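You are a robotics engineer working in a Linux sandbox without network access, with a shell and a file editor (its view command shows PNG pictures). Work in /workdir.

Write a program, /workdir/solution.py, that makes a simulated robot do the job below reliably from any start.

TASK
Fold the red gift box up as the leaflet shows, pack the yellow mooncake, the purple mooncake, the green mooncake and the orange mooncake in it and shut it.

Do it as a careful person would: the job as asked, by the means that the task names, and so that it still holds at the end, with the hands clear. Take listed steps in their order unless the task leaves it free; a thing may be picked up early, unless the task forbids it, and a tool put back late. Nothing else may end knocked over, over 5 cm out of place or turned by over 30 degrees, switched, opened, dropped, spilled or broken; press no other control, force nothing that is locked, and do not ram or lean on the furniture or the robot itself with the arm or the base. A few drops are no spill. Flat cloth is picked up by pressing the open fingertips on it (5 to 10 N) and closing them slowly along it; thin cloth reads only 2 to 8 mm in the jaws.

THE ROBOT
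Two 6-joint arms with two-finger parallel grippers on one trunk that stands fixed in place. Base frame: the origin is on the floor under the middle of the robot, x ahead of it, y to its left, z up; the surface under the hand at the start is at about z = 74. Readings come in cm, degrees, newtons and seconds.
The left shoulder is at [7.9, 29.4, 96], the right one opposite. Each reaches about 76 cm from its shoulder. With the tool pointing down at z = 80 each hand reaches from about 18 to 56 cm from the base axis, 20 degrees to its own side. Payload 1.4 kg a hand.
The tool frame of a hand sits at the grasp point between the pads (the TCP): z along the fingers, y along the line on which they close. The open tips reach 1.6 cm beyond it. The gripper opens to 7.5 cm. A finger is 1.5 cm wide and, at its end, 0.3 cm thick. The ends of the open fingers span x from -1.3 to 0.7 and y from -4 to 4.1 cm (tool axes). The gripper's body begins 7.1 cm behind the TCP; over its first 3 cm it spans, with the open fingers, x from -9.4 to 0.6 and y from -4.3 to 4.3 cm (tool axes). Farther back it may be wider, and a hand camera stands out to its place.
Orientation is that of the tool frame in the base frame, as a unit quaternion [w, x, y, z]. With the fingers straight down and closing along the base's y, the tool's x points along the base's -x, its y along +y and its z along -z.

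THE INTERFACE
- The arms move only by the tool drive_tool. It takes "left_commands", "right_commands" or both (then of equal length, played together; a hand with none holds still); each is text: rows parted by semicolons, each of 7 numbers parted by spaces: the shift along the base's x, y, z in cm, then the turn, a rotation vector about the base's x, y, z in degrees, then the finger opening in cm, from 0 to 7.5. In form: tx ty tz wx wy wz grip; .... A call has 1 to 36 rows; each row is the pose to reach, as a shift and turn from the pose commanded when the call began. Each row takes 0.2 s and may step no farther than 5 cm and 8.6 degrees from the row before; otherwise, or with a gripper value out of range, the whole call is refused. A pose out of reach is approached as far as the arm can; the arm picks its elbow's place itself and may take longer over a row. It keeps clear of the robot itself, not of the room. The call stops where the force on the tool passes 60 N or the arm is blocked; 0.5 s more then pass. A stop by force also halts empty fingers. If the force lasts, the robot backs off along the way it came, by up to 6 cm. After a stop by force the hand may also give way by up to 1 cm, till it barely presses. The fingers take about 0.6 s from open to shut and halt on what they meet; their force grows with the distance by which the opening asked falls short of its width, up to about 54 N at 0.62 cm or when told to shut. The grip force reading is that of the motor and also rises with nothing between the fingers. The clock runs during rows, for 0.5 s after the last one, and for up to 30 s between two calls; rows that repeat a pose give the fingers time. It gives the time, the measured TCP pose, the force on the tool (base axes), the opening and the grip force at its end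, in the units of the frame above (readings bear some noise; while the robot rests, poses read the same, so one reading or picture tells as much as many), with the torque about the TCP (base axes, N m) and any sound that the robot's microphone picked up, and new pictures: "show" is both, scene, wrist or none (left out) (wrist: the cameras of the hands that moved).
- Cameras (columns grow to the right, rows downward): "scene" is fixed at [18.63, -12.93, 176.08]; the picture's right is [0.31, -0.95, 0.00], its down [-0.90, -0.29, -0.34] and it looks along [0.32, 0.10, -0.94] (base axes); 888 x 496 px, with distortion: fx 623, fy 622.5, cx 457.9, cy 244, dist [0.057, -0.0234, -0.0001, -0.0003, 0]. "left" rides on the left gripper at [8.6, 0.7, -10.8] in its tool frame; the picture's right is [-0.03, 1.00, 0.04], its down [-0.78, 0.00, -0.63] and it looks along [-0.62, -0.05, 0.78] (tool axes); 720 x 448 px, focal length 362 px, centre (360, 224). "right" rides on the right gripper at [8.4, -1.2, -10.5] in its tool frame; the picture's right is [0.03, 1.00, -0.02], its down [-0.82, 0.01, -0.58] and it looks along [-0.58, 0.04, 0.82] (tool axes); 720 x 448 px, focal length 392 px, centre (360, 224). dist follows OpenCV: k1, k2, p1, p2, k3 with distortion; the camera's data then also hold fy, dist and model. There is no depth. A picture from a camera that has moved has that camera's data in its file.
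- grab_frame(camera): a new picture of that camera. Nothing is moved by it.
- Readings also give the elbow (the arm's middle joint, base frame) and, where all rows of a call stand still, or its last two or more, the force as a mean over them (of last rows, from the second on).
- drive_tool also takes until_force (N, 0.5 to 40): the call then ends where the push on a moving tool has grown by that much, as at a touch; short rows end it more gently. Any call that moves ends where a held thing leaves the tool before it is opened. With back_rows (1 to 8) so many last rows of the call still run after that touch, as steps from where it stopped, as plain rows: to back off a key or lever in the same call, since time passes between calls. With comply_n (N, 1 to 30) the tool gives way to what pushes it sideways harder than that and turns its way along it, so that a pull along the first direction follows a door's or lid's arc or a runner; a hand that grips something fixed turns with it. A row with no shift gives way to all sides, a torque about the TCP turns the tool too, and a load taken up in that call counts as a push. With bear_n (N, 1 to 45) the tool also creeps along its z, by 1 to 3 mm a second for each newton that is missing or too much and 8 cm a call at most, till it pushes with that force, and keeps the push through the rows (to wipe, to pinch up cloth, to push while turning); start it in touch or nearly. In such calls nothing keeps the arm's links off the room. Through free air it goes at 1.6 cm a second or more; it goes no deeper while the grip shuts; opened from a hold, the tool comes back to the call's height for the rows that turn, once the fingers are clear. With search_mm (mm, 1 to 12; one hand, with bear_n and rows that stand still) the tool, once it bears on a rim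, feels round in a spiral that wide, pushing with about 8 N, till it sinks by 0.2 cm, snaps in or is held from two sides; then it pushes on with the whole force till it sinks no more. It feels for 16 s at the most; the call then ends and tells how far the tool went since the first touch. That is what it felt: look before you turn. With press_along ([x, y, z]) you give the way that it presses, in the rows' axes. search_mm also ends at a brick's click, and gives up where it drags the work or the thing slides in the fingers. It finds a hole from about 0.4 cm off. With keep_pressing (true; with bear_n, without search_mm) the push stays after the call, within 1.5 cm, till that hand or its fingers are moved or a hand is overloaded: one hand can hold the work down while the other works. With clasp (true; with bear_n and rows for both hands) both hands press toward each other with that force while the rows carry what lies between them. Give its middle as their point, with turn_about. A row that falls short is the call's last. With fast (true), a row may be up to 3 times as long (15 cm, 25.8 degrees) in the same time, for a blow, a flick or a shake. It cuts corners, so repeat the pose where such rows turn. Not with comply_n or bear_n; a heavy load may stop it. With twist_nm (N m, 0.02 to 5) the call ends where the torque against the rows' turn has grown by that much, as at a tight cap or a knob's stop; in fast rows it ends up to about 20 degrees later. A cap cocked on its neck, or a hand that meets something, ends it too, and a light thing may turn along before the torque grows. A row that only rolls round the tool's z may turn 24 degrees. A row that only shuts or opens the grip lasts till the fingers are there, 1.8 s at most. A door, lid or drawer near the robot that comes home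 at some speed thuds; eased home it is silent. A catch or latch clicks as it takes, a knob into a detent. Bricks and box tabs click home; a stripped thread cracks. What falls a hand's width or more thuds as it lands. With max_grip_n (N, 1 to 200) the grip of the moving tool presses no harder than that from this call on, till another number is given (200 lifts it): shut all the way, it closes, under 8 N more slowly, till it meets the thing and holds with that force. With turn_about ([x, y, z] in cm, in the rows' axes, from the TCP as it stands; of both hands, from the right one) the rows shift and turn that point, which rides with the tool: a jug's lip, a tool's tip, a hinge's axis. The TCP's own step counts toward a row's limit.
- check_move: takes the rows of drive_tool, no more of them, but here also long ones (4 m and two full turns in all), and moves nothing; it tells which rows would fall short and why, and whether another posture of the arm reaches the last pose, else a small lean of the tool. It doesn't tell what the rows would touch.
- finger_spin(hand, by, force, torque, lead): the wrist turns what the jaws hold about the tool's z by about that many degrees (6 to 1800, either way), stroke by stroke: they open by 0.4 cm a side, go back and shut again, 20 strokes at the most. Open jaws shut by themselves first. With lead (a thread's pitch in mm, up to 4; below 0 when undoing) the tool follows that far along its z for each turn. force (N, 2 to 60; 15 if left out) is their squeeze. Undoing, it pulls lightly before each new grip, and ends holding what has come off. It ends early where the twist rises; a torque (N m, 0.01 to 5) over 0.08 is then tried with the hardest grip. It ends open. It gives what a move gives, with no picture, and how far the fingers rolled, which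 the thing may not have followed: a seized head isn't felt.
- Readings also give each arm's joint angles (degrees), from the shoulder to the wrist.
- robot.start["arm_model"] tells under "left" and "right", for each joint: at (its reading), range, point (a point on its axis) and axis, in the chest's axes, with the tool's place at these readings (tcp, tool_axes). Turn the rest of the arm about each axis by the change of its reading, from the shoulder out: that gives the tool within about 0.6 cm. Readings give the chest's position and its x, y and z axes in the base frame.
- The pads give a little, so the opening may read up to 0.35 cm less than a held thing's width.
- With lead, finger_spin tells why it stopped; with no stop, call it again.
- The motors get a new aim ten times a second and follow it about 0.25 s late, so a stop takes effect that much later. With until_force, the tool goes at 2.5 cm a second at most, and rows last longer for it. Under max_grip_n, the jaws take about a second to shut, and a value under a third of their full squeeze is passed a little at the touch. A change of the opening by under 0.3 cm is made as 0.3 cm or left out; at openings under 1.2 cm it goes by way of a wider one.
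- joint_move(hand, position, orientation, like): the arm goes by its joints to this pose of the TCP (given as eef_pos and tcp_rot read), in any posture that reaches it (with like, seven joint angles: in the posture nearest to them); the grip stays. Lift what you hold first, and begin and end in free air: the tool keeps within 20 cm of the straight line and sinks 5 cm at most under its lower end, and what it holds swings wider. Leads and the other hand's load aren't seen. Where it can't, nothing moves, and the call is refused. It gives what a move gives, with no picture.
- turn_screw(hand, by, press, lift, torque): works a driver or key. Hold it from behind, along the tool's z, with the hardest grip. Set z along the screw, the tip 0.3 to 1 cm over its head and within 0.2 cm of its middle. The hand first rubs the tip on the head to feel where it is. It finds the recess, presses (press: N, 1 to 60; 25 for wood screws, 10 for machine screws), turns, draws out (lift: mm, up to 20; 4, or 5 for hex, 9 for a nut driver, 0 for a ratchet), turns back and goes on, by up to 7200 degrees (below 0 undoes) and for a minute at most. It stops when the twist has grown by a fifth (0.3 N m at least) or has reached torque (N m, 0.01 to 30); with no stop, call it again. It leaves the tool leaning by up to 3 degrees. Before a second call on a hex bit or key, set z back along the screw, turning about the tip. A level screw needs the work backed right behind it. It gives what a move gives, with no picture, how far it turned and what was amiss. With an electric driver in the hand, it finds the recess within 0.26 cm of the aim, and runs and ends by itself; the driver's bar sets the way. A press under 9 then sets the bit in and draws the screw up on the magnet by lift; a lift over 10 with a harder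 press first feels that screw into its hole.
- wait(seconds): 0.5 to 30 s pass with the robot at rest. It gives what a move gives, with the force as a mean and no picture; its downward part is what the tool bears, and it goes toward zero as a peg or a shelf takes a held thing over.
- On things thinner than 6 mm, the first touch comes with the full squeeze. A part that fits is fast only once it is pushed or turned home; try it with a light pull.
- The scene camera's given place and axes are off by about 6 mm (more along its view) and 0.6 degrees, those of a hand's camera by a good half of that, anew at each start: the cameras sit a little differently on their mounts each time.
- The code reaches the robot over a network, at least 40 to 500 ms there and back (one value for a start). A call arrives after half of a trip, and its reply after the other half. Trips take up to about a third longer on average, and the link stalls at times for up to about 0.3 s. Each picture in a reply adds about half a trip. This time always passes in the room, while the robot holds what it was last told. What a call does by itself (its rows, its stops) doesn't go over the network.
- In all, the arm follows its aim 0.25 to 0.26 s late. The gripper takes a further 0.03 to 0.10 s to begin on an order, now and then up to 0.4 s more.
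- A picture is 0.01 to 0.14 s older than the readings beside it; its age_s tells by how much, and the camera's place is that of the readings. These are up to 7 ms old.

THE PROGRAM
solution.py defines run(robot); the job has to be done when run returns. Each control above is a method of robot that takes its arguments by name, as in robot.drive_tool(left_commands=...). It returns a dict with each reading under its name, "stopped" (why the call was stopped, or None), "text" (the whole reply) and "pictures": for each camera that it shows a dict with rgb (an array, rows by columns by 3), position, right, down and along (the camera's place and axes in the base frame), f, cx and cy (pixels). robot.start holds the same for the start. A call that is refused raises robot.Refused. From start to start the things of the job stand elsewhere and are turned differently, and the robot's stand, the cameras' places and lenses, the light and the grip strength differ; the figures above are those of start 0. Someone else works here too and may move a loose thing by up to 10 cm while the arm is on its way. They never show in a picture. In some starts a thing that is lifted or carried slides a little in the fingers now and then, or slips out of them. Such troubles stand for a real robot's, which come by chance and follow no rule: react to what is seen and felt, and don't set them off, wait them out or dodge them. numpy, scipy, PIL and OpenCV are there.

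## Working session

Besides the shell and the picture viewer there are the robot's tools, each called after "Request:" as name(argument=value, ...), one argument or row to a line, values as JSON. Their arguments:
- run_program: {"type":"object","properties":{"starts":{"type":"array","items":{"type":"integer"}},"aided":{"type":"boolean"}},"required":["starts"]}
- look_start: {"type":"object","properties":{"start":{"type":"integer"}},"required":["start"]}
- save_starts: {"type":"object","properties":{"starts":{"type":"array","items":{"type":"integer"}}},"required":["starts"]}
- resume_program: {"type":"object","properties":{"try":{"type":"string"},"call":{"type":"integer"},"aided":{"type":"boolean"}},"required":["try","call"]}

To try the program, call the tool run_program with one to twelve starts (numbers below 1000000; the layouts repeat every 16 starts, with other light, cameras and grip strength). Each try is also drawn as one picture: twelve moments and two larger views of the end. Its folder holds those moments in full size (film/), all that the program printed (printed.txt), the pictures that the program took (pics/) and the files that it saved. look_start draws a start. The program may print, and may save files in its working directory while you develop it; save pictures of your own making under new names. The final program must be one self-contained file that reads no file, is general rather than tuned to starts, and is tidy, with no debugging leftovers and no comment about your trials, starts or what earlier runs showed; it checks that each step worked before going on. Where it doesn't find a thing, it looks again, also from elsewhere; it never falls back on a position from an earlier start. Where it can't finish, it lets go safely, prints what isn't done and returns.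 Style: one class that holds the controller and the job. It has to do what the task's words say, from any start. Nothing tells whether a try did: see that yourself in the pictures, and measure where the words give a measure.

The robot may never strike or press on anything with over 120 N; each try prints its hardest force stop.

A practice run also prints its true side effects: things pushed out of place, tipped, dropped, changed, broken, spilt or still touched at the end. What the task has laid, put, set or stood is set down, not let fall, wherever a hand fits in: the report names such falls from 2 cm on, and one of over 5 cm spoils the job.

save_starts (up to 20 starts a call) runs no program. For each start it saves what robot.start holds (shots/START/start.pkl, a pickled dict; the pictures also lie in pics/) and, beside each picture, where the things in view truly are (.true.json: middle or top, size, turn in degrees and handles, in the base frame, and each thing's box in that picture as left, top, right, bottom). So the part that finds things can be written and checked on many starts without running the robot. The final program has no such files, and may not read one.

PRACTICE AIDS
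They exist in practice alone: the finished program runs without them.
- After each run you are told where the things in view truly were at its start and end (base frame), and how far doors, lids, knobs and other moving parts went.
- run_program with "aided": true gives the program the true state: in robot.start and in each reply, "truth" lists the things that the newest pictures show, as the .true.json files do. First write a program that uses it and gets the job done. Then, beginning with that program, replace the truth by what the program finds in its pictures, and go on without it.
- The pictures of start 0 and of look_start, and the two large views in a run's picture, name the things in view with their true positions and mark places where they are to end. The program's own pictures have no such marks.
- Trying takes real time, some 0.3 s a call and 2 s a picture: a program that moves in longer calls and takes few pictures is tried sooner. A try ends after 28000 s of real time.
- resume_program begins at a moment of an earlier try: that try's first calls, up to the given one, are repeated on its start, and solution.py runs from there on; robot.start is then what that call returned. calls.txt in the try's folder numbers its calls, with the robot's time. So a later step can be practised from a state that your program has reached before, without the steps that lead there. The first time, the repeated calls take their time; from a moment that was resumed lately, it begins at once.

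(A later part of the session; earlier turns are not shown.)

```bash
cd /workdir && sed -n 266,277p src/d_job.py; cat src/f_main.py src/e_cake.py
```

```text
        """Lifts the lid, and the back wall with it, by one of its wings."""
        helper, wing = OTHER[hand], hand + ' lid wing'
        if self.angle(wing) < 15:
            self.lever(hand, wing, (20, LID_Y), WING, tool(0, 33))
        under = self.on_wing(0, 37, 0, 4.5)
        self.travel(hand, under._replace(at=under.at + 7.5 * Y + 3 * Z))
        self.hold_floor(helper)
        self.move(hand, Way(under.at + 7 * Y + .4 * Z), Way(under.at + 4.5 * Y + .4 * Z),
                  self.on_wing(0, 37, 3.5, 4.5), self.on_wing(0, 40, 1.8, 3), self.on_wing(0, 42, 1.8, CARD), speed=.7)
        self.pinch(hand, 25)
        for part in np.linspace(0, 1, 13)[1:].reshape(3, 4):
            self.move(hand, *(self.on_wing(78 * t, 42, 1.8, 0, 95 * t) for t in part), speed=1)

    # ------------------------------------------------------------------------ the job

    def until(self, aim, done, action, tries=3):
        """Repeats an action until its aim is met; after a mishap the hands let go and the box is found anew."""
        for _ in range(tries):
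            if done():
                return
            try:
                action()
            except Unfinished as trouble:
                print(f'Trying again to {aim}, as {trouble}.')
                self.clear_hands()
                self.refind()
                self.inspect(self.first, 'back wall')
        if not done():
            raise Unfinished(f'I could not {aim}')

    def clear_hands(self):
        """Sets down and lets go of everything; a hand that is hindered tries again after the other."""
        for hand in ('left', 'right') * 2:
            try:
                if hand in self.carried:
                    self.put(hand, *self.carried[hand][1:], 4)
                if hand not in self.idle:
                    self.let_go(hand)
                self.park(hand)
            except (Unfinished, self.robot.Refused) as trouble:
                print(f'In drawing back, {trouble}.')

    def release(self):
        for hand in list(self.holding):
            self.let_go(hand)

    def bend(self, panel, least, action):
        self.until('fold the ' + panel, lambda: self.angle(panel) > least, action)

    def bench(self, depth=19):
        """The place for the box at which both hands reach all round it, with so much room before the leaflet."""
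        def cost(place):
            corners = self.on_table(place[:3] + spots @ turn(Z * place[3])[:, :2].T)[:, 0]
            return (np.sum(((place - (44, 0, place[2], 0)) / (2, 5, 1, 7)) ** 2) + np.linalg.norm(place[:2] - self.state[:2]) / 5
                    + max(0, self.table_front - 2 - corners.min()) ** 2 / 4 + max(0, corners.max()) ** 2 * 2)

        def cramp(place):
            gaps = [self.clearance(hand, self.solve(hand, way, place), 0, obstacles)[-1] for hand in SIDE for way in behind]
            return cost(place) + (depth < 30) * max(0, .5 - min(gaps)) ** 2

        spots = np.array([(x, k * y) for x, y in ((-8, 10), (depth, 10)) for k in (1, -1)]
                         + [(-2, 24 * k) for hand, k in SIDE.items() if self.angle(hand + ' inner wall') < 10])
        behind = Way(np.array([11, 17.2, 2]), tool(0, 0, 55)), Way(np.array([11, 13, 2]), tool(0, 0, 55))
        obstacles = self.obstacles('left')
        places = [np.array([x, y, self.state[2], heading]) for x in range(32, 49) for y in range(-12, 13, 2)
                  for heading in range(-15, 16, 3)]
        return min(sorted(places, key=cost)[:400], key=cramp)

    def bring_to(self, place, slide, hand, slack=1):
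        def near(slack):
            return (np.abs(self.state[:4] - place) / slack < (2, 3, 9, 7)).all()

        limits = iter(slack * np.array([1, 1.3, 2, 2.5]))
        self.until('slide the box into reach', lambda: near(next(limits)), lambda: slide(hand, place))

    def make_room(self):
        for name in CAKE_HUES:
            self.locate(name)
        boxes = self.state[:4].copy(), self.bench()
        for name in sorted(self.cakes, key=lambda name: self.intrusion(self.cakes[name], boxes)):
            self.set_aside(name, boxes)

    def fold_end_walls(self):
        self.expect()
        self.inspect(self.nearer_hand(self.state), 'back wall')
        if max(map(self.wing_room, SIDE)) < 4:
            place = self.bench(32)
            hand = max(SIDE, key=lambda hand: self.side_room(hand, place))
            self.bring_to(place, self.drag_blank, hand, 2)
        hand = self.first = max(SIDE, key=self.wing_room)
        self.bend('back wall', 25, lambda: self.lift_back_wall(hand))
        self.bring_to(self.bench(26), self.slide_blank, hand)
        self.bend('back wall', 50, lambda: self.push_back_wall(hand))
        self.bring_to(self.bench(), self.slide_blank, hand)
        self.bend('front wall', 66, lambda: self.push_front_wall('left'))

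    def side_room(self, hand, place):
        obstacles = self.obstacles(hand)[0], np.zeros((1, 4))
        return sum(self.room(hand, self.on_side_flap(37, 3.6, 4), obstacles, 9, at) for at in (None, place))

    def wing_room(self, hand):
        obstacles = self.obstacles(hand)[0], np.array([[0, 0, 0, 0]])
        ways = [Way(np.array([20, 11, 0]), tool(0, 33, inward), 7) for inward in (5, -48)]
        ways += [self.on_wing(78 * t, 42, 1.8, 0, 95 * t) for t in (0, .5, 1)]
        return sum(self.room(hand, way, obstacles, 9) for way in ways)

    def fold_ears(self):
        for hand in SIDE:
            self.bend_side_flap(hand)
        self.bring_to(self.bench(), self.slide_tray, self.first)
        for hand in (OTHER[self.first], self.first):
            for wall in END:
                self.bend(f'{hand} {wall} ear', 75, lambda: self.fold_ear(hand, wall))

    def fold_side_walls(self):
        for hand in (self.first, OTHER[self.first]):
            self.until(f'lock the {hand} wall', lambda: hand + ' inner wall' in self.locked, lambda: self.fold_side(hand))
        self.let_go(self.first)
        self.slide_box(hand, self.bench())
        self.release()
        self.expect({'lid': 0}, spread=5)
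        self.inspect(self.first, 'lid')

    def fold_side(self, hand):
        helper, wall = OTHER[hand], hand + ' outer wall'
        self.expect()
        self.inspect(hand, wall)
        self.bend(wall, 35, lambda: self.raise_side(hand))
        if hand == self.first:
            self.release()
        self.steady(hand, self.hold_wall if self.locked else self.hold_ear, wall)
        self.roll_side(hand)
        if hand == self.first:
            self.let_go(helper)
            self.expect({'back wall': 83}, 1, 3)
            self.inspect(helper, 'front wall')
            self.hold_front(helper, 0)
        self.latch(hand)
        if hand == self.first:
            self.let_go(helper)
            self.move(hand, Way(push=-18 * Z))

    def latch(self, hand):
        if not self.seat_tabs(hand):
            self.let_go(hand, 7.5)
            self.move(hand, Way(self.tip(hand)[0] + 5 * Z))
            self.expect({f'{hand} {name}': angle for name, angle in zip(SIDE_WALL, (52, 36, 70))})
            raise Unfinished(f'the tabs of the {hand} wall did not click')
        angles = dict(zip([f'{hand} {name}' for name in (*SIDE_WALL, 'front ear', 'back ear')] + ['front wall'],
                          (89.6, 87, 93, 89.6, 89.6, 88)))
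        self.locked |= set(angles)
        self.expect(angles, 1, 1)

    def pack_cakes(self):
        for end, side in ((1, 1), (1, -1), (-1, 1), (-1, -1)):
            name = max((name for name in CAKE_HUES if name not in self.packed),
                       key=lambda name: side * np.sign(self.cakes[name][1]) * 50 + end * self.cakes[name][0])
            self.until(f'pack the {name} mooncake', lambda: name in self.packed, lambda: self.pack(name, end, side), 5)

    def fold_lid_flaps(self):
        self.bend('tuck flap', 48, lambda: self.twist('left', 'tuck flap', 116))
        for hand in SIDE:
            self.bend(hand + ' lid wing', 86, lambda: self.fold_wing(hand))
        self.release()

    def close_box(self):
        self.until('tuck the lid in', lambda: min(map(self.angle, ('lid', 'tuck flap'))) > 72, lambda: self.shut_lid('left'))
        self.release()

    def run(self):
        steps = {'find the blank': self.survey, 'find the mooncakes and make room': self.make_room,
                 'stand the front and back walls up': self.fold_end_walls, 'turn the ears in': self.fold_ears,
                 'roll the side walls over': self.fold_side_walls, 'pack the mooncakes': self.pack_cakes,
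                 'fold the wings and the tuck': self.fold_lid_flaps, 'shut the lid': self.close_box}
        try:
            for aim, step in list(steps.items()):
                step()
                del steps[aim]
        except (Unfinished, self.robot.Refused) as trouble:
            print(f'Stopped, as {trouble}. Not done: {"; ".join(steps)}.')
        self.clear_hands()


def run(robot):
    GiftBoxJob(robot).run()

    # ------------------------------------------------------------------------ the mooncakes

    def on_table(self, points):
        """Points in the frame of the leaflet, which stands square at the back of the table."""
        return (points - self.leaflet[:3]) @ turn(Z * self.leaflet[3])

    @staticmethod
    def nearer_hand(place):
        return 'left' if place[1] > 0 else 'right'

    def sight(self, name, view, ruled_out):
        """The place in a view that looks most like this cake and is not known to be something else."""
        lowest, highest = CAKE_HUES[name]
        for square in self.squares(view, np.array([40, 0, self.state[2]]), 75, .35, [self.cake_size - .1], range(0, 90, 15)):
            back, side, _ = self.on_table(square.place[:3])
            if (self.table_front - 10 < back < 25 * (abs(side) > LEAFLET_HALF + 12) and abs(side) < TABLE_HALF
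                    and lowest < square.hue < highest
                    and all(np.linalg.norm(square.place[:2] - other[:2]) > 4 for other in [*self.cakes.values(), *ruled_out])):
                return square.place

    def measure(self, view, place):
        """Fits a square block to the edges near a place; gives nothing unless it is the block of a cake."""
        pose, chance = self.camera_pose(self.state, view), np.random.default_rng(0)
        image = np.log(view.picture['rgb'].astype(np.float32) + 15)
        unit = np.array([(x, y, z) for z in (1, 0) for x, y in ((.5, -.5), (.5, .5), (-.5, .5), (-.5, -.5))])
        starts, ends = np.r_[0:8, 0:4], np.array([1, 2, 3, 0, 5, 6, 7, 4, 4, 5, 6, 7])

        def corners(blocks):
            x, y, heading, size, height = blocks.T[..., None]
            u, v = size * unit[:, 0], size * unit[:, 1]
            return np.stack([x + u * cos(heading) - v * sin(heading), y + u * sin(heading) + v * cos(heading),
                             place[2] + height * unit[:, 2]], -1)

        def rate(blocks, reach):
            points = corners(blocks)
            facing = ((points[:, :4] - points[:, [3, 0, 1, 2]]) * (pose[0] - points[:, :4])).sum(2) > 0
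            pixels = project(view.picture, pose, points)
            along = pixels[:, ends] - pixels[:, starts]
            length = np.linalg.norm(along, axis=2) + 1e-6
            normal = (along[..., ::-1] * (reach, -reach) / length[..., None])[:, :, None]
            line = pixels[:, starts, None] + along[:, :, None] * np.linspace(.08, .92, 8)[:, None]
            smooth = cv2.GaussianBlur(image, (0, 0), reach / 2)
            one, other, free = (sample(plane, spots.reshape(len(blocks), -1, 2)).reshape(len(blocks), 12, 8, -1)
                                for plane, spots in ((smooth, line + normal), (smooth, line - normal), (view.free, line)))
            step = ((one - other) * (free > 0)).mean(2)
            step = np.linalg.norm(2 * step - 1.3 * step.mean(2, keepdims=True), axis=2)
            weight = np.c_[facing | True, facing, (facing != np.roll(facing, 1, 1)) / 2]
            return (weight * step / (step + .25)).sum(1) / weight.sum(1)

        blocks = np.c_[place[:2] + chance.uniform(-2.5, 2.5, (9000, 2)), chance.uniform(0, 90, 9000),
                       np.tile((self.cake_size, CAKE_HEIGHT), (9000, 1))]
        for reach in (5, 4, 3, 2.5, 2, 1.6, 1.4, 1.2):
            scores = rate(blocks, reach)
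            best = blocks[np.argsort(-scores)[:int(3 * reach ** 2)]]
            blocks = best[chance.integers(len(best), size=1500)] + chance.normal(size=(1500, 5)) * (1, 1, 15, .8, .4) * reach / 30
            blocks[:, 3:] = np.clip(blocks[:, 3:], (4.9, 2.1), (6.2, 2.8))
        x, y, heading, size, _ = best[0]
        top = corners(best[:1])[0, :4]
        colour = np.median(sample(view.picture['rgb'], project(view.picture, pose, (.78 * top + .22 * top.mean(0))[None])), 1)
        hue, saturation, _ = cv2.cvtColor(colour[None].astype(np.float32), cv2.COLOR_RGB2HSV)[0, 0]
        if scores.max() > .52 and 13 < hue < 342 and saturation > .15:
            return Square(scores.max(), np.array([x, y, place[2], place[3] + wrap(heading - place[3], 90)]), size, hue)

    def look_at(self, place, aheads=(20, 35, 5, 50, -10, -20), yaws=(0, -40, 40, -80, 80)):
        """A view of a place on the table from above, past the robot's trunk."""
        hand = self.nearer_hand(place)
        frame = np.r_[place[:3], bearing(*(place[:3] - shoulder(hand))[:2])]
        ways = [self.gazing(tool(yaw, ahead), 0 * Z, distance) for distance in (28, 36) for ahead in aheads for yaw in yaws]
        rays = np.array([self.frame(hand, frame)[1] @ (way.at + way.axes @ EYE) for way in ways])
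        gaps = place[0] + rays[:, 0] / rays[:, 2] * (TRUNK[1, 2] - place[2]) - TRUNK[1, 0]
        ways = [way for way, gap in zip(ways, gaps) if gap >= min(3, np.median(gaps))]
        self.travel(hand, self.roomiest(hand, ways, place=frame), frame)
        self.idle.add(hand)
        return self.view(hand)

    def locate(self, name):
        """Finds a cake from close by: where it lay last, else where a camera shows it, else by a search."""
        hint, ruled_out = self.cakes.pop(name, None), []
        search = [self.leaflet[:3] + turn(Z * self.leaflet[3]) @ (back, k * side, 0)
                  for back, side in ((-33, 34), (-14, 28), (-20, 42), (-33, 10)) for k in (1, -1)]
        for _ in range(30):
            hint = self.sight(name, self.view('scene'), ruled_out) if hint is None else hint
            if hint is None and not search:
                break
            view = self.look_at(search.pop(0) if hint is None else hint)
            if hint is not None:
                cake = self.measure(view, hint) or self.measure(self.look_at(hint, yaws=(60, -60, 20)), hint)
                if cake:
                    self.sizes_seen.append(cake.size)
                    self.cakes[name], self.cake_size = cake.place, np.percentile(self.sizes_seen, 25)
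                    return
                ruled_out.append(hint)
            hint = self.sight(name, view, ruled_out)
        raise Unfinished(f'the {name} mooncake is not to be found')

    def grasps(self, aheads):
        """Waypoints with the jaws astride a cake, in the cake's frame."""
        return [Way(turn(Z * yaw) @ (min(.3, (25 - ahead) / 30), 0, .7), tool(yaw, ahead), 7.5)
                for ahead in aheads for yaw in (0, 90, -90, 180)]

    def close_in(self, hand, way, place):
        """Brings the jaws over a cake and finds it from there; its size in the picture tells how far off it is."""
        for _ in range(3):
            self.travel(hand, way._replace(at=way.at + 3 * (Z - way.axes[:, 2])), place)
            self.settle(hand)
            self.idle.add(hand)
            view = self.view(hand)
            cake = self.measure(view, place)
            if not cake or abs(cake.place[3] - place[3]) > 10:
                return None
            eye = self.camera_pose(self.state, view)[0]
            aimed, place = place, np.r_[eye + (cake.place[:3] - eye) * self.cake_size / cake.size, cake.place[3]]
            if np.linalg.norm(place[:2] - aimed[:2]) < 1.5:
                return place

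    def pick(self, name, aheads):
        """Takes a cake gently and lifts it; tells the hand, and its pose in the frame of the cake."""
        for _ in range(5):
            self.locate(name)
            place = self.cakes.pop(name)
            hand = self.nearer_hand(place)
            way = self.roomiest(hand, self.grasps(aheads), 3.5, place)
            self.cakes[name] = place
            place = self.close_in(hand, way, place)
            if place is None:
                continue
            self.move(hand, way._replace(at=way.at + 2.6 * Z), place=place, speed=1)
            self.settle(hand)
            self.move(hand, way, place=place, speed=.7)
            self.squeeze(hand, CAKE_GRIP)
            self.squeeze(hand, CAKE_GRIP)
            held = Way(*self.tip(hand, place=place))
            self.move(hand, Way(way.at + 4 * Z), place=place, speed=.7)
            if self.holds_cake(hand):
                quarter = turn(-Z * 90 * round(bearing(*held.axes[:2, 1]) / 90 - 1))
                del self.cakes[name]
                self.idle.discard(hand)
                self.carried[hand] = name, held, place
                return hand, Way(quarter @ held.at, quarter @ held.axes)
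            self.move(hand, Way(grip=7.5))
        raise Unfinished(f'the {name} mooncake cannot be picked up')

    def holds_cake(self, hand):
        return abs(self.width(hand) - self.cake_size) < .7

    def put(self, hand, held, place, height, short=0):
        """Sets the cake down, `short` of its place, and slides it home; tells whether it was held to the end."""
        name = self.carried[hand][0]
        self.travel(hand, held._replace(at=held.at + (-short, 0, height)), place)
        self.settle(hand)
        kept = self.holds_cake(hand)
        if kept:
            self.move(hand, Way(held.at + (-short, 0, .5)), place=place, speed=.7)
            self.settle(hand)
            home = held.at + .4 * X * (short > 0)
            self.move(hand, Way(home + .3 * Z), Way(), Way(home - .1 * Z), Way(), place=place, speed=.3)
            self.move(hand, Way(grip=self.width(hand) + .9), Way(), Way(), place=place)
            self.move(hand, Way(held.at + (-short, 0, height + 1)), place=place, speed=1)
        del self.carried[hand]
        self.move(hand, Way(grip=7.5))
        self.cakes[name] = place
        self.idle.add(hand)
        return kept

    def bother(self, place, boxes):
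        """How much a cake at this place is in the way, and how hard it is to take up for packing."""
        hand = self.nearer_hand(place)
        obstacles = self.obstacles(hand)
        ease = min(max(self.room(hand, way, obstacles, 3.5, place) for way in self.grasps([ahead])) for ahead in SLOPES)
        return 4 * self.intrusion(place, boxes) + 20 * max(0, .3 - ease)

    @staticmethod
    def intrusion(place, boxes):
        """How far a place lies within the room that the hands need around the box at any of its places."""
        x, y, _ = np.array([(place[:3] - box[:3]) @ turn(Z * box[3]) for box in boxes]).T
        return np.min([np.interp(x, (16, 24), (36, 29)) - np.abs(y), x + 21, 36 - x], 0).max(initial=0)

    def free_spots(self, hand, boxes):
        """Places on a hand's side of the table at which a cake may wait, each after its cost."""
        spots = []
        for back, side in np.mgrid[self.table_front + 6:5:2, -54:55:2].reshape(2, -1).T:
            at = self.leaflet[:3] + turn(Z * self.leaflet[3]) @ (back, side, 0)
            out = (at - shoulder(hand))[:2]
            gap = min(np.linalg.norm(at - other[:3]) for other in self.cakes.values())
            cost = (8 * max(0, 11 - gap) + (np.linalg.norm(out) - 42) ** 2 / 50 + max(0, abs(side) - 48)
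                    + 10 * max(0, self.table_front + 4 + abs(side) / 10 - back))
            if hand == self.nearer_hand(at):
                spots.append((cost, np.r_[at, bearing(*out)]))
        spots.sort(key=lambda spot: spot[0] + 4 * self.intrusion(spot[1], boxes))
        return [(cost + self.bother(spot, boxes), spot) for cost, spot in spots[:30]]

    def set_aside(self, name, boxes):
        """Moves a cake to where it is out of the way and easy to take up again."""
        for _ in range(3):
            for hand in SIDE:
                self.park(hand)
            start = self.cakes.pop(name)
            bother = self.bother(start, boxes)
            spots = self.free_spots(self.nearer_hand(start), boxes) if bother > 6 else []
            self.cakes[name] = start
            if all(cost + 4 > bother for cost, _ in spots):
                return
            hand, held = self.pick(name, (25, 12, 40, 0, 52))
            obstacles = self.obstacles(hand)
            _, spot = min(spots, key=lambda spot: spot[0] - 20 * min(.5, self.room(hand, held, obstacles, 3.5, spot[1])))
            self.put(hand, held, spot, 4)
            self.locate(name)

    def lies_at(self, place):
        """Looks whether the top of a cake, not red card, shows at a place in the box."""
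        view = self.look_at(place, (5, 20))
        spots = np.array([(x, y, CAKE_HEIGHT) for x in (0, 1, 2) for y in (-2, -1, 0, 1, 2)]) @ turn(Z * place[3]).T + place[:3]
        colours = sample(view.picture['rgb'], project(view.picture, self.camera_pose(self.state, view), spots[None]))
        hues = cv2.cvtColor(colours.astype(np.float32), cv2.COLOR_RGB2HSV)[0, :, 0]
        return ((13 < hues) & (hues < 342)).mean() > .5

    def pack(self, name, end, side):
        """Lays a cake into a quarter of the box, as far back as it goes, so that the tuck finds room in front."""
        hand, held = self.pick(name, [SLOPES[end > 0]])
        size = self.cake_size
        self.expect()
        self.inspect(OTHER[hand], 'front wall')
        x = FLOOR_X - CARD / 2 - size * (1 - end / 2)
        place = np.r_[self.state[:3] + turn(Z * self.state[3]) @ (x, side * (size / 2 + .9), CARD), self.state[3]]
        if self.put(hand, held, place, WALL + 1.5, 1.2 if end > 0 else FLOOR_X - CARD / 2 - size) and self.lies_at(place):
            self.packed.add(name)
```

```bash
cd /workdir && cat src/c_move.py; cat dev.py
```

```text
    # ------------------------------------------------------------------------ moving

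    def frame(self, hand, place=None):
        """Origin and axes in which a hand's waypoints are given; the right hand's are mirrored."""
        place = self.state if place is None else place
        return np.array(place[:3]), turn(Z * place[3]) * (1, SIDE[hand], 1)

    def tip(self, hand, motors=None, place=None):
        """Where the fingertips are, in the terms of the hand's waypoints."""
        origin, frame = self.frame(hand, place)
        at, axes = true_links(self.state, hand, self.motors(hand) if motors is None else motors)[3]
        return frame.T @ (at - origin), frame.T @ axes * (1, SIDE[hand], 1)

    def solve(self, hand, way, place=None):
        """The motor angles that truly bring the fingertips to a waypoint."""
        origin, frame = self.frame(hand, place)
        error, foot = self.state[ARM[hand]], shoulder(hand)
        base = turn(error[3:6])
        at = foot + base.T @ (origin + frame @ way.at - foot - error[:3])
        axes = base.T @ (frame @ way.axes * (1, SIDE[hand], 1)) @ turn(-error[12:])
        return solve_arm(hand, at, axes, error[6:12])

    def clearance(self, hand, motors, grip, obstacles, bare=0):
        """The arm's gaps to the cakes and the other arm, the box, the table, the trunk, the leaflet and the walls.

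        The last `bare` cm of the fingers may touch the box and the table."""
        card, spheres = obstacles
        body = self.body(hand, motors, grip)
        at, radius = body[:, :3], body[:, 3]
        counts = np.r_[np.tile(-FINGER[:, 2] > bare, 2), np.ones(len(body) - 2 * len(FINGER), bool)]
        x, y, z = ((at - self.leaflet[:3]) @ turn(Z * self.leaflet[3])).T
        stand = np.c_[z * sin(LEAFLET_LEAN) - x * cos(LEAFLET_LEAN), np.abs(y) - LEAFLET_HALF,
                      z - LEAFLET_LENGTH * cos(LEAFLET_LEAN)] - 1
        gaps = [(cdist(at, spheres[:, :3]) - spheres[:, 3]).min(1) - radius,
                (card.query(at, distance_upper_bound=12)[0] - radius - CARD)[counts],
                (at[:, 2] - radius - self.state[2])[counts]]
        for outside in (np.maximum(TRUNK[0] - at, at - TRUNK[1]), stand):
            gaps.append(np.linalg.norm(np.maximum(outside, 0), axis=1) + np.minimum(outside.max(1), 0) - radius)
        gaps[3] = np.r_[gaps[3], (np.linalg.norm(at - shoulder(hand) + 2 * Z, axis=1) - radius - 7)[:-len(UPPER_LINK)]]
        gaps[4] = np.r_[gaps[4], TABLE_HALF - np.abs(y) - radius]
        return np.array([gap.min() for gap in gaps])

    def bent(self, angles):
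        """The estimate with some creases at other angles."""
        state = self.state.copy()
        for name, angle in (angles or {}).items():
            state[CREASE[name]] = angle
        return state

    def obstacles(self, hand, angles=None):
        turns, shifts = panel_frames(self.bent(angles))
        card = np.einsum('pij,pj->pi', turns[FACES[0], :, :2], FACES[1]) + shifts[FACES[0]]
        return cKDTree(card), np.vstack([self.body(OTHER[hand]), self.cake_spheres()])

    def room(self, hand, way, obstacles, bare=0, place=None):
        """How freely a hand takes a pose: its least gap, less what it misses the pose by."""
        motors = self.solve(hand, way, place)
        at, axes = self.tip(hand, motors, place)
        miss = 3 * np.linalg.norm(at - way.at) + np.linalg.norm(turn_of(axes @ way.axes.T)) / 5
        gap = min(self.clearance(hand, motors, way.grip, obstacles, bare).min(), 2)
        if way.push is not None:
            asked = motors + self.give(hand, motors, self.frame(hand, place)[1] @ way.push)
            gap = min(gap, self.clearance(hand, asked, way.grip, obstacles)[3])
        return gap - miss

    def roomiest(self, hand, ways, bare=0, place=None, angles=None):
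        """The first of the poses that leave the most room."""
        obstacles = self.obstacles(hand, angles)
        return max(ways, key=lambda way: round(self.room(hand, way, obstacles, bare, place), 1))

    def give(self, hand, motors, push):
        """How far the soft joints give under a push."""
        arm = links(hand, motors)[3][1] @ self.contact[hand]
        return np.degrees(jacobian(hand, motors).T @ np.r_[push + .6 * Z, np.cross(arm, push * Z)] / 100 / STIFFNESS)

    def command(self, hand, motors, push):
        """The pose to ask for: beyond the wanted one by what the joints stick, sag and give."""
        friction = np.array([.3, .3 + .024 * np.linalg.norm(jacobian(hand, motors)[:2, 0]), .9, 1.05, .85, 1])
        aim = motors + friction * self.drag[hand] + self.give(hand, motors, push) + self.trim[hand]
        tip, axes = links(hand, np.clip(aim, LOWEST - 2, HIGHEST + 2))[3]
        return tip - TCP_TO_TIP * axes[:, 2], axes

    def drive(self, hand, poses, **options):
        """One call through as many of the poses as it takes; tells how many are done and why it ended early."""
        origin, axes = self.commanded[hand]
        path, (at, spin) = [], self.commanded[hand]
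        for i, (goal, goal_spin, grip) in enumerate(poses[:36]):
            shift, swing = goal - at, turn_of(goal_spin @ spin.T)
            count = 1 + int(max(np.linalg.norm(shift) / 4.8, np.linalg.norm(swing) / 8.4))
            path += [(at + shift * t, turn(swing * t) @ spin, grip, int(i + t)) for t in np.arange(1, count + 1) / count]
            at, spin = goal, goal_spin
        path = path[:36]
        text = ';'.join(' '.join(f'{number:.3f}' for number in (*(at - origin), *turn_of(spin @ axes.T), grip))
                        for at, spin, grip, _ in path)
        self.take(self.robot.drive_tool(**{hand + '_commands': text}, **options))
        why = self.reading['stopped'] or ''.join(self.reading[key] for key in self.reading if 'out of reach' in key)
        if not why:
            self.commanded[hand] = path[-1][:2]
            return path[-1][3], ''
        for halted in SIDE if self.reading['stopped'] else [hand]:
            self.commanded[halted] = self.read_tcp(halted)
            self.adrift.add(halted)
        row = re.search(r'row (\d+)', why)
        return path[min(int(row[1]), len(path)) - 1][3] if row else 0, why

    def play(self, hand, rows, **options):
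        """Drives a hand through rows of motor angles, opening and push (base axes)."""
        poses = []
        for motors, grip, push in rows:
            self.drag[hand] = np.clip(self.drag[hand] + (motors - self.aim[hand]) / .4, -1, 1)
            self.aim[hand], self.grip[hand], self.push[hand] = motors, grip, push
            poses.append((*self.command(hand, motors, push), np.clip(grip, 0, 7.5)))
        stops = 0
        while poses:
            done, why = self.drive(hand, poses, **options)
            poses, stops = poses[done:], stops + bool(why)
            if stops > 3 or (self.reading['stopped'] and 'left the tool' not in why):
                self.aim[hand], self.push[hand] = self.motors(hand), np.zeros(3)
                raise Unfinished(f'the {hand} hand was stopped: {why}')
            if self.reading['stopped']:
                other = OTHER[hand]
                self.drive(other, [(*self.command(other, self.aim[other], self.push[other]), self.grip[other])])

    def settle(self, hand):
        """Takes up, in free air, what the joints have stayed off their aim."""
        for _ in range(4):
            miss = self.aim[hand] - self.motors(hand)
            if np.linalg.norm(jacobian(hand, self.aim[hand])[:3] @ np.radians(miss)) < .12 or hand in self.adrift:
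                break
            drag = np.where(np.abs(miss) > .12, np.sign(miss), self.drag[hand])
            self.trim[hand] += np.clip(miss, -1, 1) * np.where(drag * self.drag[hand] > .6, .6, -.4)
            self.drag[hand] = np.where(drag * self.drag[hand] > .6, self.drag[hand], .8 * drag)
            self.play(hand, [(self.aim[hand], self.grip[hand], self.push[hand])])

    def regain(self, hand):
        """After a stop the robot's commanded pose is unknown; a move by the joints sets it anew."""
        at, axes = self.command(hand, self.aim[hand], np.zeros(3))
        x, y, z, w = Rotation.from_matrix(axes).as_quat()
        try:
            self.take(self.robot.joint_move(hand=hand, position=at.tolist(), orientation=[w, x, y, z],
                                            like=self.reading[hand + '_joint angles']))
        except self.robot.Refused:
            return
        self.commanded[hand] = at, axes
        self.adrift.discard(hand)

    def rows(self, hand, ways, speed=1.5, place=None):
        """Rows along straight lines through the waypoints, at `speed` cm a row."""
        frame = self.frame(hand, place)[1]
        last = Way(*self.tip(hand, self.aim[hand], place), self.grip[hand], frame.T @ self.push[hand])
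        rows = []
        for way in ways:
            way = Way(*(old if new is None else np.asarray(new, float) for old, new in zip(last, way)))
            shift, spin, gain = way.at - last.at, turn_of(way.axes @ last.axes.T), way.push - last.push
            count = 1 + int(max(np.linalg.norm(shift) / speed, np.linalg.norm(spin) / 6,
                                np.linalg.norm(gain) / 3, abs(way.grip - last.grip) / 2 / speed))
            for t in np.arange(1, count + 1) / count:
                motors = self.solve(hand, Way(last.at + shift * t, turn(spin * t) @ last.axes), place)
                rows.append((motors, last.grip + (way.grip - last.grip) * t, frame @ (last.push + gain * t)))
            last = way
        return rows

    def move(self, hand, *ways, speed=1.5, place=None, **options):
        self.play(hand, self.rows(hand, ways, speed, place), **options)

    def follow(self, hand, ways):
        """Pushes card along the waypoints, step by step, and harder by as much as the fingertips lag."""
        extra = 0
        for way in ways:
            along = way.push / (np.linalg.norm(way.push) + 1e-9)
            self.move(hand, way._replace(push=way.push + extra * along), speed=.7)
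            slope = jacobian(hand, self.aim[hand])[:3].T @ self.frame(hand)[1] @ along
            lag = (self.tip(hand, self.aim[hand])[0] - self.tip(hand)[0]) @ along
            extra = np.clip(extra + .8 * lag / max(.3, (slope ** 2 / STIFFNESS).sum() / 100), -2, 5)

    def steer(self, hand, ways):
        """Like `follow`, for card that gives way in any direction."""
        extra = np.zeros(3)
        for way in ways:
            self.move(hand, way._replace(push=way.push + extra), speed=.7)
            slope = jacobian(hand, self.aim[hand])[:3].T @ self.frame(hand)[1]
            lag = self.tip(hand, self.aim[hand])[0] - self.tip(hand)[0]
            extra += .8 * np.linalg.solve(slope.T / STIFFNESS @ slope / 100 + .2 * np.eye(3), lag)
            extra /= max(1, np.linalg.norm(extra) / 4)

    @staticmethod
    def sweep(hand, stops):
        """Evenly spaced motor angles through the stops."""
        path = []
        for a, b in zip(stops, stops[1:]):
            rate = jacobian(hand, (a + b) / 2) @ np.radians(b - a)
            count = 1 + int(max(np.linalg.norm(rate[:3]) / 2.5, np.degrees(np.linalg.norm(rate[3:])) / 7,
                                np.abs(b - a).max() / 8))
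            path += list(np.linspace(a, b, count + 1)[1:])
        return path

    def route(self, hand, goal, grip):
        """Motor angles through free air to the goal, and the least gaps once the hand is under way."""
        obstacles = self.obstacles(hand)
        ends, grips = (self.aim[hand], goal), (self.grip[hand], grip)
        poses = [links(hand, end)[3] for end in ends]
        wanted = [min(2, self.clearance(hand, *end, obstacles).min()) for end in zip(ends, grips)]
        chance = np.random.default_rng(0)
        best = None
        for attempt in range(60):
            lift = Z * (2 + attempt % 5 * 4) + chance.normal(size=(2, 3)) * min(attempt // 5 * 2, 7)
            vias = [solve_arm(hand, at + by, axes) for (at, axes), by in zip(poses, lift)] if attempt else []
            path = self.sweep(hand, [ends[0], *vias, ends[1]])
            path = [(motors, grips[2 * i + 2 > len(path)]) for i, motors in enumerate(path)]
            gaps = np.array([self.clearance(hand, *row, obstacles) for row in path])
            steps = np.arange(len(path))
            short = np.minimum(2, np.minimum(wanted[0] + .3 * steps, wanted[1] + .3 * steps[::-1])) - gaps.min(1)
            cost = (np.maximum(short, 0) ** 2).sum() + .02 * len(path)
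            if best is None or cost < best[0]:
                best = cost, path, gaps[len(path) // 3:].min(0)
            if short.max() < .3:
                break
        return best[1:]

    def travel(self, hand, way, place=None):
        """Brings the hand to a waypoint, round whatever stands between; an idle other hand makes way."""
        if hand in self.holding:
            self.let_go(hand)
        grip, goal = self.grip[hand] if way.grip is None else way.grip, self.solve(hand, way, place)
        self.idle.discard(hand)
        path, gaps = self.route(hand, goal, grip)
        other = self.body(OTHER[hand])
        near = min((cdist(body[:, :3], other[:, :3]) - body[:, 3:] - other[:, 3]).min()
                   for body in (self.body(hand, *row) for row in path[len(path) // 3:]))
        if near < 4 and OTHER[hand] in self.idle:
            self.park(OTHER[hand])
            path, gaps = self.route(hand, goal, grip)
        if gaps[[0, 2, 3]].min() < -1:
            raise Unfinished(f'the {hand} hand has no free way')
        self.trim[hand], self.contact[hand] = np.zeros(6), np.zeros(3)
        self.play(hand, [(*row, np.zeros(3)) for row in path])
        if hand in self.adrift:
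            self.regain(hand)
from job import *
import pickle,time,os,sys,traceback,shutil
np.set_printoptions(suppress=True,linewidth=220,precision=1)
def fm(v): return ','.join('%.1f'%x for x in v)
def ab(n): return ''.join(x[0] for x in n.split()) if n!='lid' else 'lid'
class Spy:
    def __init__(s,robot,job): s.robot=robot;s.job=job;s.start=robot.start;s.Refused=robot.Refused
    def __getattr__(s,n):
        f=getattr(s.robot,n)
        def g(**k):
            s.job.n+=1;r=f(**k);s.job.note(r);return r
        return g
class Dev(GiftBoxJob):
    def __init__(s,robot):
        s.n=0;s.T={};s.fresh={};s.f=open('log.txt','w');s.nobs=0
        super().__init__(Spy(robot,s));s.note(robot.start);shutil.copy('/workdir/job.py','job_used.py')
    def log(s,*a): print(*a,file=s.f,flush=True)
    def note(s,r):
        for e in r.get('truth') or []:
            n=e['name'].replace('red gift box ','');s.T[n]=e;s.fresh[n]=s.n
        ex={k:v for k,v in r.items() if not k.startswith(('left_','right_','chest','stopped in')) and 'allow a turn' not in k and k not in('text','t','truth','pictures','arm_model') and v}
        if ex: s.log('   !!',ex)
        elif re.search('click|thud|crack|sound|heard',r.get('text','')): s.log('   !! snd',re.findall('.{0,30}(?:click|thud|crack).{0,30}',r['text']))
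    def tru(s,since,changed=False):
        o=[];last=s.__dict__.setdefault('last',{})
        for n,e in s.T.items():
            if s.fresh[n]<since: continue
            if 'now' in e: v='%s=%.0f'%(ab(n),e['now']);key=np.array([e['now']/2.])
            elif n=='red gift box': v='box(%.1f %.1f %.1f %d t%d)'%(*e['centre'],e['yaw']+90,e['tilt']);key=np.r_[np.array(e['centre'])*4,e['yaw']/1.5,e['tilt']/1.5]
            elif 'cake' in n and 'red gift box' in s.T and np.linalg.norm(np.subtract(e['centre'],s.T['red gift box']['centre']))<8 and n.split()[0] not in [c[0] for c in s.carried.values()]:
                b=s.T['red gift box'];p=np.subtract(e['centre'],b['centre'])@turn(Z*(b['yaw']+90));v='%s[%.1f %.1f %.1f]'%(n[:3],*p);key=np.r_[p*1.5,0,0]
            elif 'cake' in n: v='%s(%.1f %.1f %.1f %d t%d)'%(n[:3],*e['centre'],e['yaw'],e['tilt']);key=np.r_[np.array(e['centre'])*4,e['yaw']/2,e['tilt']/2]
            else: continue
            if n not in last or np.abs(key-last[n]).max()>=1:
                if n in last or 'now' not in e or abs(e['now'])>2: o.append(v)
                last[n]=key
        return ' '.join(o)
    def play(s,hand,rws,**k):
        rows={hand:rws}
        who=[f.name for f in traceback.extract_stack() if f.name not in('play','move','<lambda>')][-1];info=[]
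        for h,R in rows.items():
            ob=s.obstacles(h);c=np.min([s.clearance(h,m,g,ob,0 if who=='travel' else 9) for m,g,_ in R[::2]+R[-1:]],0);M=np.array([m for m,_,_ in R])
            lim=''.join(str(i+1) for i in np.flatnonzero(((M<=LOWEST+.01)|(M>=HIGHEST-.01)).any(0)))
            info.append(' '.join('%s:%.1f'%(n,v) for n,v in zip(('arm','card','table','trunk','leaf'),c) if v<(.5 if n!='card' or who=='travel' else -9))+(' LIM'+lim if lim else ''))
        try: super().play(hand,rws,**k)
        finally:
            for h,i in zip(rows,info):
                open('joints.txt','a').write(' '.join(map(str,[s.n,who,h,*s.aim[h].round(2),*s.motors(h).round(2),*s.drag[h].round(2),*s.push[h].round(1)]))+'\n')
                p=s.tip(h)[0];e=p-s.tip(h,s.aim[h])[0];t=s.tru(s.n);dull=who in('travel','let_up','hold_down') and not i and not t and np.abs(e).max()<1.3
                s.log('%s%3d %s'%('.' if dull else ' ',s.n,who[:9]),h[0],fm(p),'e',fm(e),'w%.1f'%s.width(h),'F%.1f'%np.linalg.norm(s.push[h]) if who=='follow' else '',i,t)
    def view(s,*a):
        v=super().view(*a);t=s.tru(s.n)
        if t: s.log(' %3d view'%s.n,t)
        return v
    def observe(s,*cams,views=(),**kw):
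        n0=s.n;views=list(views)+[s.view(c) for c in cams];t=time.process_time()
        pickle.dump(dict(state=s.state.copy(),doubt=s.doubt.copy(),T={k:v for k,v in s.T.items() if s.fresh[k]>=n0},reading={k:v for k,v in s.reading.items() if k!='pictures'},cakes=s.cakes,red_level=s.red_level,
            views=[(v.camera,dict(v.picture,rgb=cv2.imencode('.jpg',v.picture['rgb'],[1,97,cv2.IMWRITE_JPEG_SAMPLING_FACTOR,cv2.IMWRITE_JPEG_SAMPLING_FACTOR_444])[1])) for v in views]),open('obs%03d.pkl'%s.n,'wb'))
        r=super().observe(views=views,**kw);b=s.T.get('red gift box');sd=np.sqrt(np.diag(s.doubt))
        d=s.state[:4]-(np.r_[b['centre'][:2],b['centre'][2]-.15,b['yaw']+90] if b else 0)
        s.log(' %3d OBS %s %.2f'%(s.n,''.join(v.camera[0] for v in views),r),fm(d),*['%s=%.0f%s%s'%(ab(n),s.angle(n),'?' if sd[i]>4 else '','(%.0f)'%s.T[n]['now'] if s.fresh.get(n,-1)>=n0 and abs(s.T[n]['now']-s.angle(n))>3 else '') for n,i in CREASE.items() if abs(s.angle(n))>3 or (s.fresh.get(n,-1)>=n0 and abs(s.T[n]['now'])>3)],'%.1fs'%(time.process_time()-t))
        s.mark()
        return r
    def go(s,steps,resume=None):
        if resume:
            d=pickle.load(open('/workdir/runs/%s/at%03d.pkl'%resume,'rb'));d.pop('T');d.pop('fresh');s.__dict__.update(d)
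            if len(s.state)<87: s.state=np.r_[s.state,0];s.doubt=np.pad(s.doubt,(0,1));s.doubt[-1,-1]=1e-4
        for st in steps:
            s.log('==',st,'from call',s.n,'t',s.reading['t'])
            try: exec(st,globals(),dict(s=s))
            except Exception: s.log('EXC',repr(sys.exc_info()[1]),[(f.name,f.lineno) for f in traceback.extract_tb(sys.exc_info()[2])][2:]);break
            s.mark()
        s.last={};s.log('END',s.n,'t%d'%s.reading['t'],s.tru(0))
    def refind(s):
        s.log('NOTE refind',s.n);super().refind()
    def mark(s):
        pickle.dump({k:v for k,v in s.__dict__.items() if k not in('robot','f','reading')},open('at%03d.pkl'%s.n,'wb'))
    def measure(s,view,place):
        r=super().measure(view,place);T=[(np.linalg.norm(place[:2]-e['centre'][:2]),k,e) for k,e in s.T.items() if 'cake' in k]
        if T: d,k,e=min(T,key=lambda t:t[0]);s.log(' %3d MEAS'%s.n,k[:3],'d%.1f'%d,'%.2f err %s y%.0f sz%.1f h%d'%(r.score,fm(r.place[:2]-e['centre'][:2]),wrap(r.place[3]-e['yaw'],90),r.size-e['size'][0],r.hue) if r else 'NONE')
        return r
    def lies_at(s,place):
        r=super().lies_at(place)
        if not r: s.log('NOTE not in box',s.n)
        return r
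    def until(s,aim,done,action,*a):
        k=[]
        def act():
            s.log('--',aim,s.n,'AGAIN%d'%len(k) if k else '');s.mark();k.append(1)
            try: return action()
            except Unfinished as e: s.log('NOTE',s.n,str(e)[:90]);raise
        super().until(aim,done,act,*a)
    def wall(s,h,tag):
        o,t,i=[s.T[h+' '+n]['now'] for n in SIDE_WALL]
        s.log('  W',tag,'w%.2f'%s.width(h),o,t,'Y%.3f'%(9.8+6.3*cos(o)+.7*cos(o+t)+6.4*cos(o+t+i)),'z%.3f'%(6.3*sin(o)+.7*sin(o+t)+6.4*sin(o+t+i)-.15*abs(cos(o+t+i))),s.T[h+' back ear']['now'],s.T['red gift box']['tilt'],s.clicks or '')
    def dwell(s,*a):
        super().dwell(*a);f=sys._getframe(1)
        if f.f_code.co_name=='seat_tabs' and s.T: s.wall(f.f_locals['hand'],fm(s.push[f.f_locals['hand']]))
    def snap(s,h,name,target,half=40):
        v=s.view(h);P=s.frame(h)[0]+s.frame(h)[1]@target;px=project(v.picture,s.camera_pose(s.state,v),P)
        im=cv2.getRectSubPix(v.picture['rgb'],(3*half,2*half),tuple(map(float,px)))
        cv2.imwrite(name+'.png',cv2.resize(im,(600,400),interpolation=cv2.INTER_CUBIC)[...,::-1])
ALL='s.survey();s.make_room();s.fold_end_walls();s.fold_ears();s.fold_side_walls();s.pack_cakes();s.fold_lid_flaps();s.close_box()'
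```

```bash
cd /workdir && sh build.sh && cp job.py solution.py && python3 -c "import solution" && nproc && cat src/a_head.py | sed -n 1,140p
```

```text
2
"""Folds a roll-end gift box from its flat blank, packs four mooncakes and shuts the lid.

Lengths are in cm and angles in degrees.  The box frame has its origin on the table under the
middle of the box floor, X toward the lid and Y to the left.  Hand poses are those of the point
between the fingertips.  They are written for the left hand and mirrored for the right one.
"""
import re
from collections import namedtuple

import cv2
import numpy as np
from scipy.spatial import cKDTree
from scipy.spatial.distance import cdist
from scipy.spatial.transform import Rotation

X, Y, Z = np.eye(3)
SIDE = {'left': 1, 'right': -1}
OTHER = {'left': 'right', 'right': 'left'}
CAKE_HUES = {'purple': (215, 340), 'green': (75, 200), 'yellow': (13, 75), 'orange': (13, 75)}   # the last two go alike
TABLE, TABLE_HALF = 74, 62
CAKE_HEIGHT = 2.4
CAKE_GRIP = 4       # N; well under what dents a cake
SLOPES = (22, 42)   # of the fingers, to pass the front wall and the open lid with a cake
LEAFLET_HALF, LEAFLET_LENGTH, LEAFLET_LEAN = 21, 29.7, 27

# A waypoint; what is left out stays as it was.  `push` is the force that the fingertips exert.
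Way = namedtuple('Way', 'at axes grip push', defaults=(None,) * 4)


def turn(vector):
    """Rotation matrix of a rotation vector."""
    return cv2.Rodrigues(np.radians(np.asarray(vector, float)))[0]


def turn_of(matrix):
    """Rotation vector of a rotation matrix."""
    return Rotation.from_matrix(matrix).as_rotvec(degrees=True)


def sin(angle):
    return np.sin(np.radians(angle))


def cos(angle):
    return np.cos(np.radians(angle))


def bearing(x, y):
    return np.degrees(np.arctan2(y, x))


def wrap(angle, period=360):
    return (angle + period / 2) % period - period / 2


def tool(yaw=0, ahead=0, inward=0):
    """Tool axes: fingers down, tipped away from the camera, tipped to the right, then yawed."""
    return turn(Z * yaw) @ turn(-X * inward) @ turn(-Y * ahead) @ DOWN


def beads(start, end, radii, count):
    """A row of spheres, each as x, y, z, radius."""
    return np.c_[np.linspace(start, end, count), np.linspace(*radii, count)]


# ---------------------------------------------------------------------------- the arm

DOWN = np.diag([-1., 1, -1])
UPPER_ARM, FOREARM, WRIST_LINK = 26.4, np.array([24.5, 0, 6]), 7.4
WRIST_TO_TIP, TCP_TO_TIP = np.array([4.4, 0, 18.23]), 1.6
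LOWEST = np.array([-146, -86, -72, -176, -86, -115.])
HIGHEST = np.array([146, 116, 83, -3, 86, 115.])
STIFFNESS = np.array([80, 80, 80, 10, 10, 10.])        # N m per radian

FINGER = np.vstack([beads([.3, .2, -.25], [-.6, 1.2, -6.6], (.25, 1.2), 8),
                    beads([-.4, .2, -.25], [-5, 1, -5.4], (.25, 1), 8),
                    beads([-1.2, .5, -2.6], [-2.8, 1.2, -6.6], (.5, 1.2), 3),
                    beads([-4.6, 1.1, -6.9], [-8.3, 1.1, -6.9], (1.1, 1.1), 3)])
FINGER_EDGES = np.array([[x, k * (.35 + .28 * up), -up] for up in np.arange(0, 6.1, .25)
                         for x in (.55, -.65 - up) for k in (1, -1)])
PALM = np.vstack([beads([x, -3.2, -9], [x, 3.2, -9], (1.2, 1.2), 4) for x in (-.6, -3.1, -5.7, -8.2)]
                 + [beads([-4.4, 0, -12.1], [-4.4, 0, -19.6], (3, 3), 4),
                    beads([0, .3, -13.3], [7, .9, -13.3], (.8, .8), 5), [[9, 1, -13.3, 2]]])
HEEL = np.array([.6, 0, -8.7])                         # the palm's edge on the camera's side
EYE = np.array([8.4, .8, -12.3])
WRIST = np.array([[8, 0, -7.4, 3.4], [6, 0, -7.4, 3.4], [3, 0, -3, 3], [0, -1, 0, 3.6], [0, 1, 0, 3.6]])
LOWER_LINK = beads([3, 0, 6], [22, 0, 6], (3.3, 3), 7)
UPPER_LINK = beads([0, 0, 10], [0, 0, UPPER_ARM], (4.2, 4.5), 5)
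TRUNK = np.array([[-10, -43.7, 76.5], [17.6, 43.7, 86.8]])      # with the gap that the robot keeps


def shoulder(hand):
    return np.array([6, 30 * SIDE[hand], 96.])


def links(hand, joints):
    """Origin and axes of the upper arm, the forearm, the wrist and the fingertips."""
    swing = turn(Z * joints[0])
    upper, fore, wrist = (swing @ turn(Y * pitch) for pitch in np.cumsum(joints[1:4]))
    axes = wrist @ turn(X * joints[4]) @ turn(Z * joints[5]) @ DOWN
    root = shoulder(hand) + 2 * swing[:, 0]
    elbow = root + UPPER_ARM * upper[:, 2]
    knuckle = elbow + fore @ FOREARM
    tip = knuckle - WRIST_LINK * wrist[:, 2] + axes @ WRIST_TO_TIP
    return (root, upper), (elbow, fore), (knuckle, wrist), (tip, axes)


def jacobian(hand, joints):
    """Motion of the fingertips (shift, then turn) per radian of each joint."""
    (root, upper), (elbow, _), (knuckle, wrist), (tip, axes) = links(hand, joints)
    centre = tip - axes @ WRIST_TO_TIP
    about = np.array([Z, upper[:, 1], upper[:, 1], upper[:, 1], wrist[:, 0], -axes[:, 2]])
    arms = tip - np.array([shoulder(hand), root, elbow, knuckle, centre, centre])
    return np.c_[np.cross(about, arms), about].T


def solve_arm(hand, tip, axes, offsets=0):
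    """Motor angles for a fingertip pose; at the joints' limits the place counts more than the axes."""
    centre = tip - axes @ WRIST_TO_TIP - shoulder(hand)
    swing = bearing(*centre[:2])
    m = turn(-Z * swing) @ axes @ DOWN
    pitch = bearing(m[2, 2], m[0, 2])
    out = np.hypot(*centre[:2]) - 2 + WRIST_LINK * sin(pitch)
    up = centre[2] + WRIST_LINK * cos(pitch)
    fore = np.linalg.norm(FOREARM)
    bend = (out ** 2 + up ** 2 - UPPER_ARM ** 2 - fore ** 2) / (2 * UPPER_ARM * fore)
    bend = np.degrees(np.arccos(np.clip(bend, -1, 1)))
    lift = bearing(up, out) - bearing(UPPER_ARM + fore * cos(bend), fore * sin(bend))
    elbow = bend - 90 + bearing(FOREARM[0], FOREARM[2])
    exact = np.array([swing, lift, elbow, pitch - lift - elbow,
                      -bearing(np.hypot(*m[1, :2]), m[1, 2]), bearing(m[1, 1], m[1, 0])]) - offsets
    joints = np.clip(exact, LOWEST, HIGHEST)
    if (joints == exact).all():
        return joints
    weight = np.array([1, 1, 1, 3, 3, 3.])
    for _ in range(15):
        at, has = links(hand, joints + offsets)[3]
        miss = np.r_[tip - at, cv2.Rodrigues(axes @ has.T)[0][:, 0]] * weight
        slope = jacobian(hand, joints + offsets) * weight[:, None]
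        for _ in range(3):
```

Request:
run_program(
  starts=[21],
)

```text
start 21: the program ran to its end; ended at 1388 s after 807 calls; force stops 0; side effects: moon lotus broken; picture: runs/112_start21/film.png
truly, at the start (base frame, cm): red gift box middle [32.4, -5.8, 75.0], turned -108.0 degrees; yellow mooncake middle [38.5, 33.1, 76.0], turned -167.0 degrees; red gift box inside top [32.7, -5.9, 75.1], turned -108.0 degrees; purple mooncake middle [34.0, -49.9, 76.0], turned 70.0 degrees; green mooncake middle [47.4, -32.9, 76.0], turned -75.0 degrees; orange mooncake middle [50.1, 15.8, 76.0], turned 141.0 degrees; red gift box right wall top middle [27.2, -21.5, 75.0], turned to 0.0 degrees (shut 90.0, open 0.0); red gift box right back ear middle [37.5, -20.5, 75.0], turned to 0.0 degrees (shut 90.0, open 0.0); red gift box right outer wall middle [28.3, -18.2, 75.0], turned to 0.0 degrees (shut 90.0, open 0.0); red gift box right inner wall middle [26.2, -24.7, 75.0], turned to 0.0 degrees (shut 90.0, open 0.0); red gift box right lid wing middle [47.1, -22.2, 75.0], turned to 0.0 degrees (shut 90.0, open 0.0); red gift box right front ear middle [19.6, -14.6, 75.0], turned to -0.0 degrees (shut 90.0, open 0.0); red gift box back wall middle [41.5, -8.8, 75.0], turned to -0.0 degrees (shut 90.0, open 0.0); red gift box lid middle [50.4, -11.7, 75.0], turned to -0.0 degrees (shut 90.0, open 0.0); red gift box front wall middle [23.3, -2.9, 75.0], turned to 0.0 degrees (shut 90.0, open 0.0); red gift box left inner wall middle [38.5, 13.1, 75.0], turned to 0.0 degrees (shut 90.0, open 0.0)
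truly, at the end (base frame, cm): red gift box middle [44.4, -0.1, 75.0], turned -95.0 degrees; red gift box right wall top middle [43.7, -9.6, 81.3], turned to 93.4 degrees (shut 90.0, open 0.0); red gift box left wall top middle [45.2, 9.4, 81.3], turned to 89.0 degrees (shut 90.0, open 0.0); red gift box right outer wall middle [43.7, -9.9, 78.1], turned to 89.6 degrees (shut 90.0, open 0.0); red gift box right inner wall middle [43.7, -9.2, 78.1], turned to 85.9 degrees (shut 90.0, open 0.0); red gift box right lid wing middle [43.8, -8.4, 78.7], turned to 99.1 degrees (shut 90.0, open 0.0); red gift box left outer wall middle [45.2, 9.7, 78.1], turned to 89.6 degrees (shut 90.0, open 0.0); red gift box left lid wing middle [45.1, 8.4, 78.7], turned to 95.1 degrees (shut 90.0, open 0.0); red gift box lid middle [44.5, -0.1, 81.0], turned to 91.3 degrees (shut 90.0, open 0.0); red gift box front wall middle [38.0, 0.4, 78.1], turned to 89.4 degrees (shut 90.0, open 0.0); red gift box back wall middle [50.8, -0.6, 78.1], turned to 90.8 degrees (shut 90.0, open 0.0)
truly, parts that move: red gift box right wall top turns from 90 (shut) to 0 (open) degrees: 0 at the start, -0.1 to 95 on the way, 93.4 at the end; red gift box right back ear turns from 90 (shut) to 0 (open) degrees: 0 at the start, 0 to 147.1 on the way, 89.6 at the end; red gift box right outer wall turns from 90 (shut) to 0 (open) degrees: 0 at the start, -0.1 to 90.5 on the way, 89.6 at the end; red gift box right inner wall turns from 90 (shut) to 0 (open) degrees: 0 at the start, -0.1 to 140.3 on the way, 85.9 at the end; red gift box right lid wing turns from 90 (shut) to 0 (open) degrees: 0 at the start, -0.1 to 166 on the way, 99.1 at the end; red gift box right front ear turns from 90 (shut) to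 0 (open) degrees: -0 at the start, -6.3 to 153.1 on the way, 89.6 at the end; red gift box back wall turns from 90 (shut) to 0 (open) degrees: -0 at the start, -0 to 119.5 on the way, 90.8 at the end; red gift box lid turns from 90 (shut) to 0 (open) degrees: -0 at the start, -2.9 to 91.3 on the way, 91.3 at the end
```

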